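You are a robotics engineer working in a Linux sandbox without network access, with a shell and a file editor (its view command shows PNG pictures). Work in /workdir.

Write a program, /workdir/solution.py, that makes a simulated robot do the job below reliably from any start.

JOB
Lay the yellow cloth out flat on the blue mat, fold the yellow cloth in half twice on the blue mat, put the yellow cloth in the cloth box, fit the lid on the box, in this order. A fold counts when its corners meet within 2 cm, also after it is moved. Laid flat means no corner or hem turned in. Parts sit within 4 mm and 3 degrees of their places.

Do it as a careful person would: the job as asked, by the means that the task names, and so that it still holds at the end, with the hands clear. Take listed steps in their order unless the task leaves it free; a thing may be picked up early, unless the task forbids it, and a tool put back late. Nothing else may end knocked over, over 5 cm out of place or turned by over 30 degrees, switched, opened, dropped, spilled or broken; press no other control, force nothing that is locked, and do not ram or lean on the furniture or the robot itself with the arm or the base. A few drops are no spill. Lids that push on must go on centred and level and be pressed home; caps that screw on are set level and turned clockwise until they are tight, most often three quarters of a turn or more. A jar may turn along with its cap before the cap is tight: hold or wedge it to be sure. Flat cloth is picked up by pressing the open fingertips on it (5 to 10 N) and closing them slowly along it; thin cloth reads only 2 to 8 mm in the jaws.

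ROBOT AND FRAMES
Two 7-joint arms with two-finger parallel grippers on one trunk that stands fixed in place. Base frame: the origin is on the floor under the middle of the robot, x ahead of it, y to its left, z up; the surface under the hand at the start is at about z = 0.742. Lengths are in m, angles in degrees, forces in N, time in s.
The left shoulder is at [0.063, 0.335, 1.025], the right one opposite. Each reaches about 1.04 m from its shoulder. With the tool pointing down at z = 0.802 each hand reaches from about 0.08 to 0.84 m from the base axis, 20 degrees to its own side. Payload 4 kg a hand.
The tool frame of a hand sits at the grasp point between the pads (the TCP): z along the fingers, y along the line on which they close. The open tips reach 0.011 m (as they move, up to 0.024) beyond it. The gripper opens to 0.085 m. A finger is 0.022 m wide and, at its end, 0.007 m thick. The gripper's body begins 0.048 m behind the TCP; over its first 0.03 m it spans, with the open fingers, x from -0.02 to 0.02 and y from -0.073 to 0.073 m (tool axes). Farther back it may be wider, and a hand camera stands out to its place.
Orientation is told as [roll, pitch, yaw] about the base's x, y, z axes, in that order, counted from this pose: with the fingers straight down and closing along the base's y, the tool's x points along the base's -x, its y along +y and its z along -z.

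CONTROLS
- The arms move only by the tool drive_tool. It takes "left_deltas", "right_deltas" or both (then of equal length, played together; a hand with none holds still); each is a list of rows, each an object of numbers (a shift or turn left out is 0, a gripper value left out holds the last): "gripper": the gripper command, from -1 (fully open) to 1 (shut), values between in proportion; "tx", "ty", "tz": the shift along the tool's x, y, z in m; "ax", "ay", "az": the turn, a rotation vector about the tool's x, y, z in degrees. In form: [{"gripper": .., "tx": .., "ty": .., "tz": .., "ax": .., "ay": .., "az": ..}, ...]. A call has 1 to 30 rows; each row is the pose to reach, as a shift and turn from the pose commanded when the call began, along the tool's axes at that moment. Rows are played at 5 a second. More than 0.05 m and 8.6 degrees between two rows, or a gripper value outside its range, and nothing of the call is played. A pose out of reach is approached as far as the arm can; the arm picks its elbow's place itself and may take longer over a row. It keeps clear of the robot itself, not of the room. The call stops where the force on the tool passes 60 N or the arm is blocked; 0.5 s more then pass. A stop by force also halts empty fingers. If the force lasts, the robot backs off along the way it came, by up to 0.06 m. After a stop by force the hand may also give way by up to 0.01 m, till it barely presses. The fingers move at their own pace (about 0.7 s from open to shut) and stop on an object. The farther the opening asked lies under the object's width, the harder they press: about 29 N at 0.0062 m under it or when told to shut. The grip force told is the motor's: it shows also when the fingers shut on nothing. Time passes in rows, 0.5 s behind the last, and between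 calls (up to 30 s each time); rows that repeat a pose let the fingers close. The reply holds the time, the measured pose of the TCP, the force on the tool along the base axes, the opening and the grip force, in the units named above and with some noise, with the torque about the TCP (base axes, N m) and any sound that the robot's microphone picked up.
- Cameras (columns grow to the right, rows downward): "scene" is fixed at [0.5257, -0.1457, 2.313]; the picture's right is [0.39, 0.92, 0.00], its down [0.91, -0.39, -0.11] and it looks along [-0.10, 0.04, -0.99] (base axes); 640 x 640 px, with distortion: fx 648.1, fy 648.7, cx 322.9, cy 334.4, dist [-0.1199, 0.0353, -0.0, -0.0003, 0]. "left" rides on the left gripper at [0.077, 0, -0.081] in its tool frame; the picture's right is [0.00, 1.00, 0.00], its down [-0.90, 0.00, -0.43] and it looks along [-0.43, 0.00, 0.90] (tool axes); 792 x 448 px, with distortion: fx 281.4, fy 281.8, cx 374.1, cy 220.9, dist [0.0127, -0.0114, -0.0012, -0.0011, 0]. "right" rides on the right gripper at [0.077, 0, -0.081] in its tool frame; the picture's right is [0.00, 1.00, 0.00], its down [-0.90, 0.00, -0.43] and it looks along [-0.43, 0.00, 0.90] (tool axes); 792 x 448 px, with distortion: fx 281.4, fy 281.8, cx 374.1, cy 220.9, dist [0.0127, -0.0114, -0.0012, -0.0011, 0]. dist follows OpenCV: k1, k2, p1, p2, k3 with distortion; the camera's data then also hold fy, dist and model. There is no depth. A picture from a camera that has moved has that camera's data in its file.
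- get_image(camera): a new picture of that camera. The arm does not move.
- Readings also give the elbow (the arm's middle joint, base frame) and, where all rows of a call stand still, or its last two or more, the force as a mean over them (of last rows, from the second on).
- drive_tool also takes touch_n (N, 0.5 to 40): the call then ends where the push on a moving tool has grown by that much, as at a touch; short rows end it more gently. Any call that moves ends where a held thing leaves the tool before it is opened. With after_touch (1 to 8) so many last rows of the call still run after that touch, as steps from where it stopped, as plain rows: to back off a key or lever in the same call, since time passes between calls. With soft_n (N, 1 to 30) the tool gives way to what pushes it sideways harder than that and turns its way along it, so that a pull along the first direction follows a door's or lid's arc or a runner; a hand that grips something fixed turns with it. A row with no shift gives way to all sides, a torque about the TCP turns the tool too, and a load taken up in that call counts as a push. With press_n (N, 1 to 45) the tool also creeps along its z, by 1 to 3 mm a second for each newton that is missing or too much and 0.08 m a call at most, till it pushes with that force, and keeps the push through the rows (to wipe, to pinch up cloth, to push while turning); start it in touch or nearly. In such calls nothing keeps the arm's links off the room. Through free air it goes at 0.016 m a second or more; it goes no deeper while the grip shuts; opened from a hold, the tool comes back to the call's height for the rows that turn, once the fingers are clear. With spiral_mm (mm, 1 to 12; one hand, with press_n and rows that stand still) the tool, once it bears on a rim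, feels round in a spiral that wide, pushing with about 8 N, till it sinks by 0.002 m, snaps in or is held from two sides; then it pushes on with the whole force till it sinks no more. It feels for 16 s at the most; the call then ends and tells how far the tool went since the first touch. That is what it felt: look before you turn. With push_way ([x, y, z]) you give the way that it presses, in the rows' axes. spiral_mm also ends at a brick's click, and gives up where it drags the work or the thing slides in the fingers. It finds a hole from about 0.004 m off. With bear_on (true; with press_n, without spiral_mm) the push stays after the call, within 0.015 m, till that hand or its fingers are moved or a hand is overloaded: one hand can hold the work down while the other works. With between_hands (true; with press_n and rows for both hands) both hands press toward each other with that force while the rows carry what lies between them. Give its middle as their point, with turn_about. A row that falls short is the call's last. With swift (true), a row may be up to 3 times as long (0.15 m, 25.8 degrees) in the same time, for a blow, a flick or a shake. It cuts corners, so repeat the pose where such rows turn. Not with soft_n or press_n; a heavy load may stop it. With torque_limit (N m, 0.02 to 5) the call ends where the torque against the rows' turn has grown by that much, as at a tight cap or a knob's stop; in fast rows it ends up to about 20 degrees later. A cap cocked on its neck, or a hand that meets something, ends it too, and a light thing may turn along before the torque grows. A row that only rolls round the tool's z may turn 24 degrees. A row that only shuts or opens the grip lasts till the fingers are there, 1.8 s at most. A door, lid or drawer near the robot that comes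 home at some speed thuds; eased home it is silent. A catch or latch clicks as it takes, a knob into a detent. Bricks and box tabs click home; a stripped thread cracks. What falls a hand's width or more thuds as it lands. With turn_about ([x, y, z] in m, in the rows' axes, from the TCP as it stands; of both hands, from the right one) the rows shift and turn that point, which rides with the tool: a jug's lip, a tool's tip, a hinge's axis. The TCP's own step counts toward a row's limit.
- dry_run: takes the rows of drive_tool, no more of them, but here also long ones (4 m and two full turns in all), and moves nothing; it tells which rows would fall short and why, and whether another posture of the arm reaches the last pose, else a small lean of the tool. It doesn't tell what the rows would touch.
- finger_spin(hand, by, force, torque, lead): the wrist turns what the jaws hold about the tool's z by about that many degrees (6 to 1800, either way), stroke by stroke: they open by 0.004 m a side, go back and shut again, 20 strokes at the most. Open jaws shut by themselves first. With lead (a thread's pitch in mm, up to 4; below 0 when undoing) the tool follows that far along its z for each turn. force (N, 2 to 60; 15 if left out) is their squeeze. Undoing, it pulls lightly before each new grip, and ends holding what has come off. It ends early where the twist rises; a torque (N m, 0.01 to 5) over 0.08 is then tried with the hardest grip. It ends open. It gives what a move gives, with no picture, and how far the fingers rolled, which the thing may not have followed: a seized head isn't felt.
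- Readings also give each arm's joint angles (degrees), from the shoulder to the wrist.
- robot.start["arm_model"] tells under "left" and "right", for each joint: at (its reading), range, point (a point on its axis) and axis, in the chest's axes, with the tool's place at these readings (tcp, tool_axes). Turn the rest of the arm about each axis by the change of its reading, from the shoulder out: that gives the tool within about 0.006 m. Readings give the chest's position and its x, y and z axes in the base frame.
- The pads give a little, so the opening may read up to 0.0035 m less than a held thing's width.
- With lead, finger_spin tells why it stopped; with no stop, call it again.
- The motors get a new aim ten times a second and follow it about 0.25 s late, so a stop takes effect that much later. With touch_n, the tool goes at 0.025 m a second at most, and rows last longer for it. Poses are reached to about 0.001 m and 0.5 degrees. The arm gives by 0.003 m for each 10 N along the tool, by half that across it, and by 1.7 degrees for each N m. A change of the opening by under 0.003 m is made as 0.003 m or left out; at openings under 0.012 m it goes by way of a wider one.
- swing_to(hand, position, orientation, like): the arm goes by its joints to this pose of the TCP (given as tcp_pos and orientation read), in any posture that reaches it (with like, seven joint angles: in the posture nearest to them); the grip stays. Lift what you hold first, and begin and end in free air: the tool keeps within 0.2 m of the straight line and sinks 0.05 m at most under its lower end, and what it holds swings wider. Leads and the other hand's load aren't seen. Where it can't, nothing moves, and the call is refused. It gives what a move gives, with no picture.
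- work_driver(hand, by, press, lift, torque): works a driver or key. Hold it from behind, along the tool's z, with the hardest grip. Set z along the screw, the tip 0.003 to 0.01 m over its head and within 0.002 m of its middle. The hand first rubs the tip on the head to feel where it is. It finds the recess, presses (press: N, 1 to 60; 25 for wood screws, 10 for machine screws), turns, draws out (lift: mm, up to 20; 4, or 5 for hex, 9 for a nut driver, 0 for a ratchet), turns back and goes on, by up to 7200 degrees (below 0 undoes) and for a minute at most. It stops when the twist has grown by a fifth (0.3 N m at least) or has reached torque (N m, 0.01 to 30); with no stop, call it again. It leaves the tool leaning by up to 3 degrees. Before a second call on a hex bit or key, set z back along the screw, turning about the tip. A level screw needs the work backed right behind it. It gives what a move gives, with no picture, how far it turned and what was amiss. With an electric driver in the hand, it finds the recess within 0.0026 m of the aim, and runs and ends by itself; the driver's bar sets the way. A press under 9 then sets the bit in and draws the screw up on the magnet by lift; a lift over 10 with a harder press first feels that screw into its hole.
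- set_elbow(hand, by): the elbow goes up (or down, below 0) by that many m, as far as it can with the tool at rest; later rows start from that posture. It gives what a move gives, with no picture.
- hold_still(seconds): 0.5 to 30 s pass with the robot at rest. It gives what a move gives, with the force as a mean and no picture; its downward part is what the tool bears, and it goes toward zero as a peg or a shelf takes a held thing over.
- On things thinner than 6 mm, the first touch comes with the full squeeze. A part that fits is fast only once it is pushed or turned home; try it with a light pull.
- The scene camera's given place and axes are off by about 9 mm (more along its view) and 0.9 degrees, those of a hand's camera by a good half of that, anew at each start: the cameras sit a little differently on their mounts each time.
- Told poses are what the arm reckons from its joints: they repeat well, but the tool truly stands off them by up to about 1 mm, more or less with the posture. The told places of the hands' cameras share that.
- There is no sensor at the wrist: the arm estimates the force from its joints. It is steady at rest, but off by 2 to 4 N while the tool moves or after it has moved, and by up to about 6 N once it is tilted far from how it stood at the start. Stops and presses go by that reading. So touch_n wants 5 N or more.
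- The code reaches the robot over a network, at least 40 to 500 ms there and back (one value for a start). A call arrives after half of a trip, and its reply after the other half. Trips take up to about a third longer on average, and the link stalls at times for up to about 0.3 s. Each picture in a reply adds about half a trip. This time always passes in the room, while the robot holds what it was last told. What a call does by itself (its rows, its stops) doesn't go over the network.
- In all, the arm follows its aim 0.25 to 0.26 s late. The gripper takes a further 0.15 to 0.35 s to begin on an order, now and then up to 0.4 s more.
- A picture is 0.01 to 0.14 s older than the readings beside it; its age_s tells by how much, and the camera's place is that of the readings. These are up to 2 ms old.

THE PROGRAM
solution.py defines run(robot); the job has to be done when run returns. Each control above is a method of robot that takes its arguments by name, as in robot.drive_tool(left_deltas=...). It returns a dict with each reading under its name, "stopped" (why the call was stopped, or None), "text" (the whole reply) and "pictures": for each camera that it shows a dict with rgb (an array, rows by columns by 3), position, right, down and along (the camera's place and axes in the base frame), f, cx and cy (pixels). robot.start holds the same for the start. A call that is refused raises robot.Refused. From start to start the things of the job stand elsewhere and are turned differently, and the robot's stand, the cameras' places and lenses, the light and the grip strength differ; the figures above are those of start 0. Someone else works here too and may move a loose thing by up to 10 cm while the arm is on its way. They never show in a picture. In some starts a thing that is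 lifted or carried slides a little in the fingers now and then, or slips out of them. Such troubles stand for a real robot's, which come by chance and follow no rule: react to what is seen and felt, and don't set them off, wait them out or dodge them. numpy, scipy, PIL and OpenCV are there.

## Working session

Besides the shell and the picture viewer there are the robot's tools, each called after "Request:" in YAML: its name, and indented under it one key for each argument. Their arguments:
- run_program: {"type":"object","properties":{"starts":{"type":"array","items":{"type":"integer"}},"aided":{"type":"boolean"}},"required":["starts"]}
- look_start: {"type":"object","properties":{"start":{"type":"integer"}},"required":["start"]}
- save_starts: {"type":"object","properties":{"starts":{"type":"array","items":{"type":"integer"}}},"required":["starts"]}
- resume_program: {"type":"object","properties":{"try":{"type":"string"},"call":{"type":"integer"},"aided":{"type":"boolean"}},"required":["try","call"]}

Start 0 reads:
clock: 0.0
left_tcp_pos: [0.5442, 0.0132, 1.0779]
left_orientation: [0.1, -0.2, 0.1]
left_force: [0.0, 0.0, 0.0]
left_wrist_torque: [0.0, 0.0, 0.0]
left_grip_width: 0.0853
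left_grasp_force: 0.0
left_joint angles: [29.1, 39.8, -10.9, 43.9, 7.2, 96.7, 143.2]
left_elbow: [0.2971, 0.204, 1.349]
right_tcp_pos: [0.4549, -0.4248, 1.0905]
right_orientation: [0.1, -0.1, 0.0]
right_force: [0.0, 0.0, 0.0]
right_wrist_torque: [0.0, 0.0, 0.0]
right_grip_width: 0.0853
right_grasp_force: 0.0
right_joint angles: [35.6, 22.0, 72.8, 85.2, -21.1, 88.1, -143.4]
right_elbow: [0.199, -0.243, 1.4129]
chest position: [-0.0001, 0.0001, 1.0249]
chest axes: [[1.0, 0.0003, 0.0], [-0.0003, 1.0, 0.0], [0.0, 0.0, 1.0]]
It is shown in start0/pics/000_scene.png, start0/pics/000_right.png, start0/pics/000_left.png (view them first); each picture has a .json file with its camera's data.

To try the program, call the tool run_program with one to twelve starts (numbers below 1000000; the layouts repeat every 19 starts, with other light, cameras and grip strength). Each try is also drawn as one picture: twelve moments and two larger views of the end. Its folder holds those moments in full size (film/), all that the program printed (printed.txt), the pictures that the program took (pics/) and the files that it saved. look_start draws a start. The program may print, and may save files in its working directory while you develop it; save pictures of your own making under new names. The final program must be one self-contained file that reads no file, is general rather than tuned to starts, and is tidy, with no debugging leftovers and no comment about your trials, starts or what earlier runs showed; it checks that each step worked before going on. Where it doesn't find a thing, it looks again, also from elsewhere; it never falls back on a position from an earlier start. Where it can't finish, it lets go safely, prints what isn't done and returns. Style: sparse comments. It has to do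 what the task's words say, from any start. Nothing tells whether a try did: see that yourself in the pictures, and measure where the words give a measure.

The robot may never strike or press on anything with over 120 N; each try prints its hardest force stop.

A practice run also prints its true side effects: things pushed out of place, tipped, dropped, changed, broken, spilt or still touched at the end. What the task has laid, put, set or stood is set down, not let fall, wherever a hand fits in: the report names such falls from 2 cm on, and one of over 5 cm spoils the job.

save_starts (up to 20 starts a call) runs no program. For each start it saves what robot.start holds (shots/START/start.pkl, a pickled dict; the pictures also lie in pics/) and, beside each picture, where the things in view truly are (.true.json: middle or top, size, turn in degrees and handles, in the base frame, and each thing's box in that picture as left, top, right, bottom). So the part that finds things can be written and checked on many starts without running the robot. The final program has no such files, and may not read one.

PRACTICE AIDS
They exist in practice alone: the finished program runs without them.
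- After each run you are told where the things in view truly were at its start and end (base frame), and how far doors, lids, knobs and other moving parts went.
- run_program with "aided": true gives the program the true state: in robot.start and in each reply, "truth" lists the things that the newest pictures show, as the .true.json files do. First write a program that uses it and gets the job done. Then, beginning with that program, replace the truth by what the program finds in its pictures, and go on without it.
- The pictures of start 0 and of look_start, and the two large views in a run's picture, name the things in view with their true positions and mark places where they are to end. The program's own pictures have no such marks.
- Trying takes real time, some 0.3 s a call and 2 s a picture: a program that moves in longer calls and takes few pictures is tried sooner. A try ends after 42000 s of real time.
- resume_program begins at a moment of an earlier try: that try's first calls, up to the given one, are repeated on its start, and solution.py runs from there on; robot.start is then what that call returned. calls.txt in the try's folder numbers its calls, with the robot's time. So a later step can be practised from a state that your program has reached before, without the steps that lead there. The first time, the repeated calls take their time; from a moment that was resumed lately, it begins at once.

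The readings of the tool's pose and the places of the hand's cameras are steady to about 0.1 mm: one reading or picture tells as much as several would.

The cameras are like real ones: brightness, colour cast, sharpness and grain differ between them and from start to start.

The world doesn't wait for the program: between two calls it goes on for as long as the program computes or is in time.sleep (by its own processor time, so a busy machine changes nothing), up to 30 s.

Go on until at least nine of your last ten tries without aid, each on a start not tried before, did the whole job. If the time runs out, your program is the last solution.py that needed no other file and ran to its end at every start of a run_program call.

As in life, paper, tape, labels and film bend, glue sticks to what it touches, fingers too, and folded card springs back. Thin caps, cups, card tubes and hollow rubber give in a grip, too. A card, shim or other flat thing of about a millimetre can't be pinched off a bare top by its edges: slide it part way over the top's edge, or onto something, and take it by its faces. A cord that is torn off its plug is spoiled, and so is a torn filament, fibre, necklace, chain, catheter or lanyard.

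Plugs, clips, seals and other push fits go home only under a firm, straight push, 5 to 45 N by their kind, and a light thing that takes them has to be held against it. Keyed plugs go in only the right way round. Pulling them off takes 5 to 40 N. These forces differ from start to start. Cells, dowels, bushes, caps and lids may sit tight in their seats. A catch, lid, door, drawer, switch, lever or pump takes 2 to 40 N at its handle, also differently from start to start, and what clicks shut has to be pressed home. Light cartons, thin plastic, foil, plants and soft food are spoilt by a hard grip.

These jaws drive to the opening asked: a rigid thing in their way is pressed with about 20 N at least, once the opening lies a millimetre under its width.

View /workdir/start0/pics/000_scene.png

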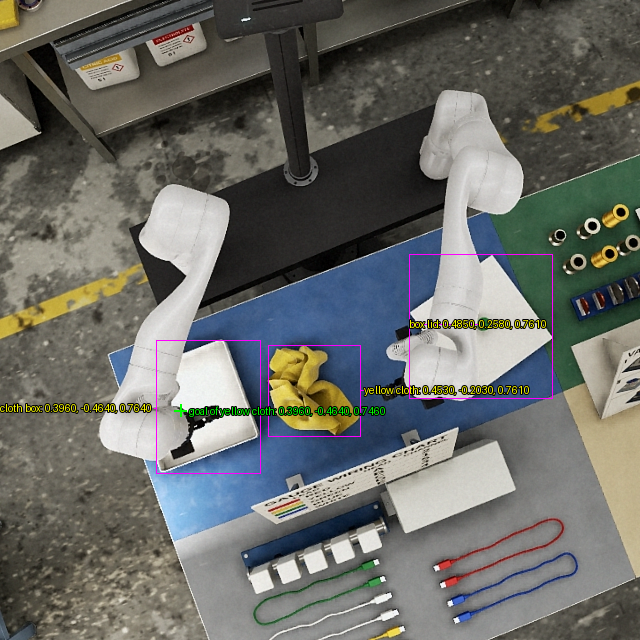

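View /workdir/start0/pics/000_right.png

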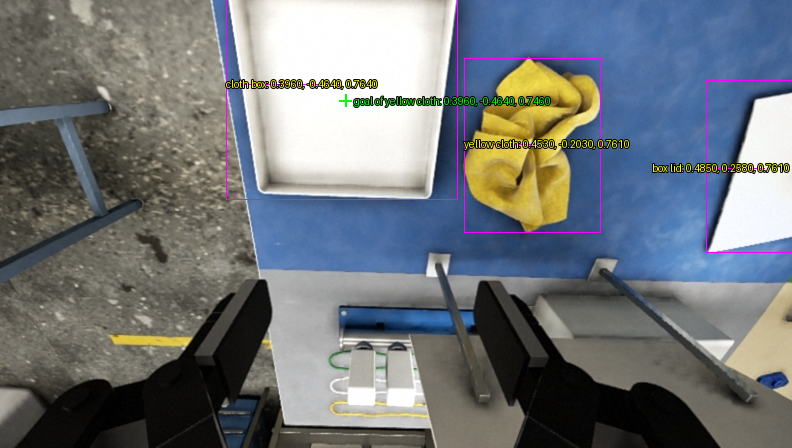

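View /workdir/start0/pics/000_left.png

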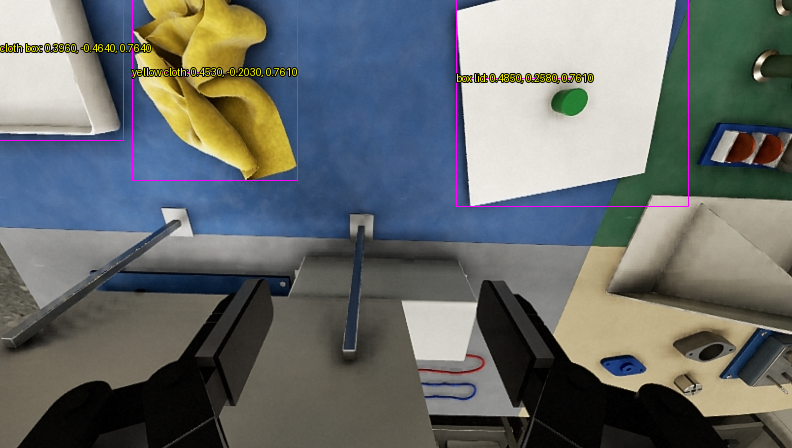

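```bash
cd /workdir; ls -laR . | head -50; cat start0/pics/*.json; nproc; free -g; python3 -V; python3 -c "import cv2, scipy, numpy; print(cv2.__version__, scipy.__version__, numpy.__version__)"; pip list 2>/dev/null
```

```text
.:
total 16
drwxr-xr-x  4 agent agent 4096 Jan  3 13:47 .
drwxr-xr-x 22 root  root  4096 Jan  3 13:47 ..
drwxr-xr-x  2 agent agent 4096 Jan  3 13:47 pics
drwxr-xr-x  3 agent agent 4096 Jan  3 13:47 start0

./pics:
total 8
drwxr-xr-x 2 agent agent 4096 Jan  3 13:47 .
drwxr-xr-x 4 agent agent 4096 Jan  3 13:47 ..

./start0:
total 12
drwxr-xr-x 3 agent agent 4096 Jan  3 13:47 .
drwxr-xr-x 4 agent agent 4096 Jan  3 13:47 ..
drwxr-xr-x 2 agent agent 4096 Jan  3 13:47 pics

./start0/pics:
total 1600
drwxr-xr-x 2 agent agent   4096 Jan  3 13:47 .
drwxr-xr-x 3 agent agent   4096 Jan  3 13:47 ..
-rw-r--r-- 1 agent agent    273 Jan  1  1970 000_left.json
-rw-r--r-- 1 agent agent 453105 Jan  1  1970 000_left.png
-rw-r--r-- 1 agent agent    276 Jan  1  1970 000_right.json
-rw-r--r-- 1 agent agent 482423 Jan  1  1970 000_right.png
-rw-r--r-- 1 agent agent    273 Jan  1  1970 000_scene.json
-rw-r--r-- 1 agent agent 677946 Jan  1  1970 000_scene.png
{"position": [0.468, 0.0129, 1.159], "right": [-0.0019, 1.0, 0.0018], "down": [0.9016, 0.0009, 0.4324], "along": [0.4324, 0.0024, -0.9016], "f": 281.4, "cx": 374.1, "cy": 220.9, "fy": 281.8, "dist": [0.0127, -0.0114, -0.0012, -0.0011, 0], "model": "radial", "age_s": 0.026}{"position": [0.3783, -0.4251, 1.1713], "right": [0.0003, 1.0, 0.0009], "down": [0.9023, -0.0007, 0.4312], "along": [0.4312, 0.0008, -0.9023], "f": 281.4, "cx": 374.1, "cy": 220.9, "fy": 281.8, "dist": [0.0127, -0.0114, -0.0012, -0.0011, 0], "model": "radial", "age_s": 0.047}{"position": [0.5257, -0.1457, 2.313], "right": [0.3902, 0.9207, 0.0], "down":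 [0.9149, -0.3877, -0.1127], "along": [-0.1037, 0.044, -0.9936], "f": 648.1, "cx": 322.9, "cy": 334.4, "fy": 648.7, "dist": [-0.1199, 0.0353, -0.0, -0.0003, 0], "model": "radial", "age_s": 0.085}2
               total        used        free      shared  buff/cache   available
Mem:               3           0           3           0           0           3
Swap:              0           0           0
Python 3.13.15
4.12.0 1.16.1 2.3.5
```

Request:
save_starts:
  starts: [0,1,2,3,4,5,6,7,8,9,10,11,12,13,14,15,16,17,18]

```text
shots/0: start.pkl, pics/000_scene.true.json, pics/000_right.true.json, pics/000_left.true.json
shots/1: start.pkl, pics/000_scene.true.json, pics/000_right.true.json, pics/000_left.true.json
shots/2: start.pkl, pics/000_scene.true.json, pics/000_right.true.json, pics/000_left.true.json
shots/3: start.pkl, pics/000_scene.true.json, pics/000_right.true.json, pics/000_left.true.json
shots/4: start.pkl, pics/000_scene.true.json, pics/000_right.true.json, pics/000_left.true.json
shots/5: start.pkl, pics/000_scene.true.json, pics/000_right.true.json, pics/000_left.true.json
shots/6: start.pkl, pics/000_scene.true.json, pics/000_right.true.json, pics/000_left.true.json
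shots/7: start.pkl, pics/000_scene.true.json, pics/000_right.true.json, pics/000_left.true.json
shots/8: start.pkl, pics/000_scene.true.json, pics/000_right.true.json, pics/000_left.true.json
shots/9: start.pkl, pics/000_scene.true.json, pics/000_right.true.json, pics/000_left.true.json
shots/10: start.pkl, pics/000_scene.true.json, pics/000_right.true.json, pics/000_left.true.json
shots/11: start.pkl, pics/000_scene.true.json, pics/000_right.true.json, pics/000_left.true.json
shots/12: start.pkl, pics/000_scene.true.json, pics/000_right.true.json, pics/000_left.true.json
shots/13: start.pkl, pics/000_scene.true.json, pics/000_right.true.json, pics/000_left.true.json
shots/14: start.pkl, pics/000_scene.true.json, pics/000_right.true.json, pics/000_left.true.json
shots/15: start.pkl, pics/000_scene.true.json, pics/000_right.true.json, pics/000_left.true.json
shots/16: start.pkl, pics/000_scene.true.json, pics/000_right.true.json, pics/000_left.true.json
shots/17: start.pkl, pics/000_scene.true.json, pics/000_right.true.json, pics/000_left.true.json
shots/18: start.pkl, pics/000_scene.true.json, pics/000_right.true.json, pics/000_left.true.json
```

```bash
cd /workdir; ls shots/0/pics; cat shots/0/pics/000_scene.true.json; echo; cat shots/0/pics/000_left.true.json; echo; python3 -c "
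import pickle
s=pickle.load(open('shots/0/start.pkl','rb'))
for k,v in s.items():
    if k=='pictures':
        for c,p in v.items(): print(c,{a:(b if a!='rgb' else b.shape) for a,b in p.items()})
    else: print(k,repr(v))
"
python3 -c "
import cv2, numpy as np
ims=[cv2.imread(f'shots/{i}/pics/000_scene.png') for i in range(19)]
for i,im in enumerate(ims): cv2.putText(im,str(i),(10,40),0,1.3,(0,0,255),3)
ims+= [np.zeros_like(ims[0])]*5
for k in range(4):
    a=ims[k*6:k*6+6]
    cv2.imwrite(f'/tmp/m{k}.png',np.vstack([np.hstack(a[:3]),np.hstack(a[3:])]))
"
```

```text
000_left.json
000_left.png
000_left.true.json
000_right.json
000_right.png
000_right.true.json
000_scene.json
000_scene.png
000_scene.true.json
{"time_s": 0.0, "things": [{"name": "yellow cloth", "centre": [0.453, -0.203, 0.761], "corners": [[0.363, -0.248, 0.751], [0.542, -0.259, 0.743], [0.575, -0.105, 0.743], [0.36, -0.165, 0.743]], "top_z": 0.811, "own_corners": [[0.423, -0.176, 0.743], [0.344, -0.227, 0.75], [0.434, -0.273, 0.743], [0.575, -0.105, 0.743]], "lies_open": 0.25, "box": [268, 345, 360, 436]}, {"name": "blue mat", "top": [0.453, -0.121, 0.742], "size": [0.487, 1.02], "yaw": 178.0}, {"name": "cloth box", "top": [0.396, -0.464, 0.746], "size": [0.244, 0.244], "yaw": -92.0}, {"name": "box lid", "centre": [0.485, 0.258, 0.761], "size": [0.254, 0.254, 0.038], "yaw": -78.0, "tilt": 0, "foot_top_z": [0.742, 0.78], "box": [409, 254, 552, 398]}, {"name": "cloth box", "centre": [0.396, -0.464, 0.764], "size": [0.25, 0.25, 0.045], "yaw": -92.0, "tilt": 0, "foot_top_z": [0.742, 0.787], "box": [156, 340, 260, 473]}]}
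{"time_s": 0.0, "things": [{"name": "yellow cloth", "centre": [0.453, -0.203, 0.761], "corners": [[0.363, -0.248, 0.751], [0.542, -0.259, 0.743], [0.575, -0.105, 0.743], [0.36, -0.165, 0.743]], "top_z": 0.811, "own_corners": [[0.423, -0.176, 0.743], [0.344, -0.227, 0.75], [0.434, -0.273, 0.743], [0.575, -0.105, 0.743]], "lies_open": 0.25, "box": [132, -38, 297, 180]}, {"name": "blue mat", "top": [0.453, -0.121, 0.742], "size": [0.487, 1.02], "yaw": 178.0}, {"name": "cloth box", "top": [0.396, -0.464, 0.746], "size": [0.244, 0.244], "yaw": -92.0}, {"name": "box lid", "centre": [0.485, 0.258, 0.761], "size": [0.254, 0.254, 0.038], "yaw": -78.0, "tilt": 0, "foot_top_z": [0.742, 0.78], "box": [456, -49, 688, 206]}, {"name": "cloth box", "centre": [0.396, -0.464, 0.764], "size": [0.25, 0.25, 0.045], "yaw": -92.0, "tilt": 0, "foot_top_z": [0.742, 0.787], "box": [-77, -48, 123, 140]}]}
stopped None
text 'clock: 0.0\nleft_tcp_pos: [0.5442, 0.0132, 1.0779]\nleft_orientation: [0.1, -0.2, 0.1]\nleft_force: [0.0, 0.0, 0.0]\nleft_wrist_torque: [0.0, 0.0, 0.0]\nleft_grip_width: 0.0853\nleft_grasp_force: 0.0\nleft_joint angles: [29.1, 39.8, -10.9, 43.9, 7.2, 96.7, 143.2]\nleft_elbow: [0.2971, 0.204, 1.349]\nright_tcp_pos: [0.4549, -0.4248, 1.0905]\nright_orientation: [0.1, -0.1, 0.0]\nright_force: [0.0, 0.0, 0.0]\nright_wrist_torque: [0.0, 0.0, 0.0]\nright_grip_width: 0.0853\nright_grasp_force: 0.0\nright_joint angles: [35.6, 22.0, 72.8, 85.2, -21.1, 88.1, -143.4]\nright_elbow: [0.199, -0.243, 1.4129]\nchest position: [-0.0001, 0.0001, 1.0249]\nchest axes: [[1.0, 0.0003, 0.0], [-0.0003, 1.0, 0.0], [0.0, 0.0, 1.0]]'
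clock 0.0
left_tcp_pos [0.5442, 0.0132, 1.0779]
left_orientation [0.1, -0.2, 0.1]
left_force [0.0, 0.0, 0.0]
left_wrist_torque [0.0, 0.0, 0.0]
left_grip_width 0.0853
left_grasp_force 0.0
left_joint angles [29.1, 39.8, -10.9, 43.9, 7.2, 96.7, 143.2]
left_elbow [0.2971, 0.204, 1.349]
right_tcp_pos [0.4549, -0.4248, 1.0905]
right_orientation [0.1, -0.1, 0.0]
right_force [0.0, 0.0, 0.0]
right_wrist_torque [0.0, 0.0, 0.0]
right_grip_width 0.0853
right_grasp_force 0.0
right_joint angles [35.6, 22.0, 72.8, 85.2, -21.1, 88.1, -143.4]
right_elbow [0.199, -0.243, 1.4129]
chest position [-0.0001, 0.0001, 1.0249]
chest axes [[1.0, 0.0003, 0.0], [-0.0003, 1.0, 0.0], [0.0, 0.0, 1.0]]
scene {'position': array([ 0.5257, -0.1457,  2.313 ]), 'right': array([0.3902, 0.9207, 0.    ]), 'down': array([ 0.9149, -0.3877, -0.1127]), 'along': array([-0.1037,  0.044 , -0.9936]), 'f': 648.1, 'cx': 322.9, 'cy': 334.4, 'fy': 648.7, 'dist': array([-0.1199,  0.0353, -0.    , -0.0003,  0.    ]), 'model': 'radial', 'age_s': 0.085, 'rgb': (640, 640, 3)}
right {'position': array([ 0.3783, -0.4251,  1.1713]), 'right': array([3.e-04, 1.e+00, 9.e-04]), 'down': array([ 9.023e-01, -7.000e-04,  4.312e-01]), 'along': array([ 4.312e-01,  8.000e-04, -9.023e-01]), 'f': 281.4, 'cx': 374.1, 'cy': 220.9, 'fy': 281.8, 'dist': array([ 0.0127, -0.0114, -0.0012, -0.0011,  0.    ]), 'model': 'radial', 'age_s': 0.047, 'rgb': (448, 792, 3)}
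left {'position': array([0.468 , 0.0129, 1.159 ]), 'right': array([-0.0019,  1.    ,  0.0018]), 'down': array([9.016e-01, 9.000e-04, 4.324e-01]), 'along': array([ 0.4324,  0.0024, -0.9016]), 'f': 281.4, 'cx': 374.1, 'cy': 220.9, 'fy': 281.8, 'dist': array([ 0.0127, -0.0114, -0.0012, -0.0011,  0.    ]), 'model': 'radial', 'age_s': 0.026, 'rgb': (448, 792, 3)}
arm_model {'left': {'at': [29.09, 39.76, -10.94, 43.87, 7.2, 96.74, 143.2], 'range': [[-175.0, 175.0], [-126.0, 126.0], [-175.0, 175.0], [2.0, 145.0], [-175.0, 175.0], [-117.0, 117.0], [-175.0, 175.0]], 'point': [[0.06, 0.33, -0.1284], [0.0626, 0.3347, 0.0], [0.1833, 0.2748, 0.1617], [0.297, 0.2044, 0.3242], [0.4591, 0.0757, 0.3498], [0.5433, 0.0127, 0.3624], [0.5437, 0.0128, 0.1949]], 'axis': [[0.0, 0.0, -1.0], [0.4862, 0.8738, 0.0], [0.5589, -0.311, 0.7687], [0.6049, 0.787, -0.1214], [0.796, -0.5934, 0.119], [0.5974, 0.8019, 0.0032], [0.0032, 0.0016, -1.0]], 'slides': [False, False, False, False, False, False, False], 'tcp': [0.5442, 0.013, 0.0529], 'tool_axes': [[-1.0, -0.0021, -0.0032], [-0.0021, 1.0, 0.0016], [0.0032, 0.0016, -1.0]]}, 'right': {'at': [35.58, 22.03, 72.75, 85.16, -21.08, 88.11, -143.4], 'range': [[-175.0, 175.0], [-126.0, 126.0], [-175.0, 175.0], [2.0, 145.0], [-175.0, 175.0], [-117.0, 117.0], [-175.0, 175.0]], 'point': [[0.06, -0.33, -0.1284], [0.0631, -0.3344, 0.0], [0.131, -0.2936, 0.195], [0.1987, -0.2429, 0.3878], [0.3694, -0.3624, 0.3787], [0.4544, -0.4254, 0.3752], [0.4548, -0.4251, 0.2078]], 'axis': [[0.0, 0.0, 1.0], [-0.5818, 0.8134, 0.0], [-0.3051, -0.2182, -0.927], [0.5476, 0.7562, -0.3582], [-0.8021, 0.5962, 0.0325], [0.5966, 0.8025, 0.0014], [-0.0012, -0.0009, 1.0]], 'slides': [False, False, False, False, False, False, False], 'tcp': [0.4549, -0.425, 0.0657], 'tool_axes': [[-1.0, 0.0004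, -0.0012], [0.0004, 1.0, 0.0009], [0.0012, 0.0009, -1.0]]}}
```

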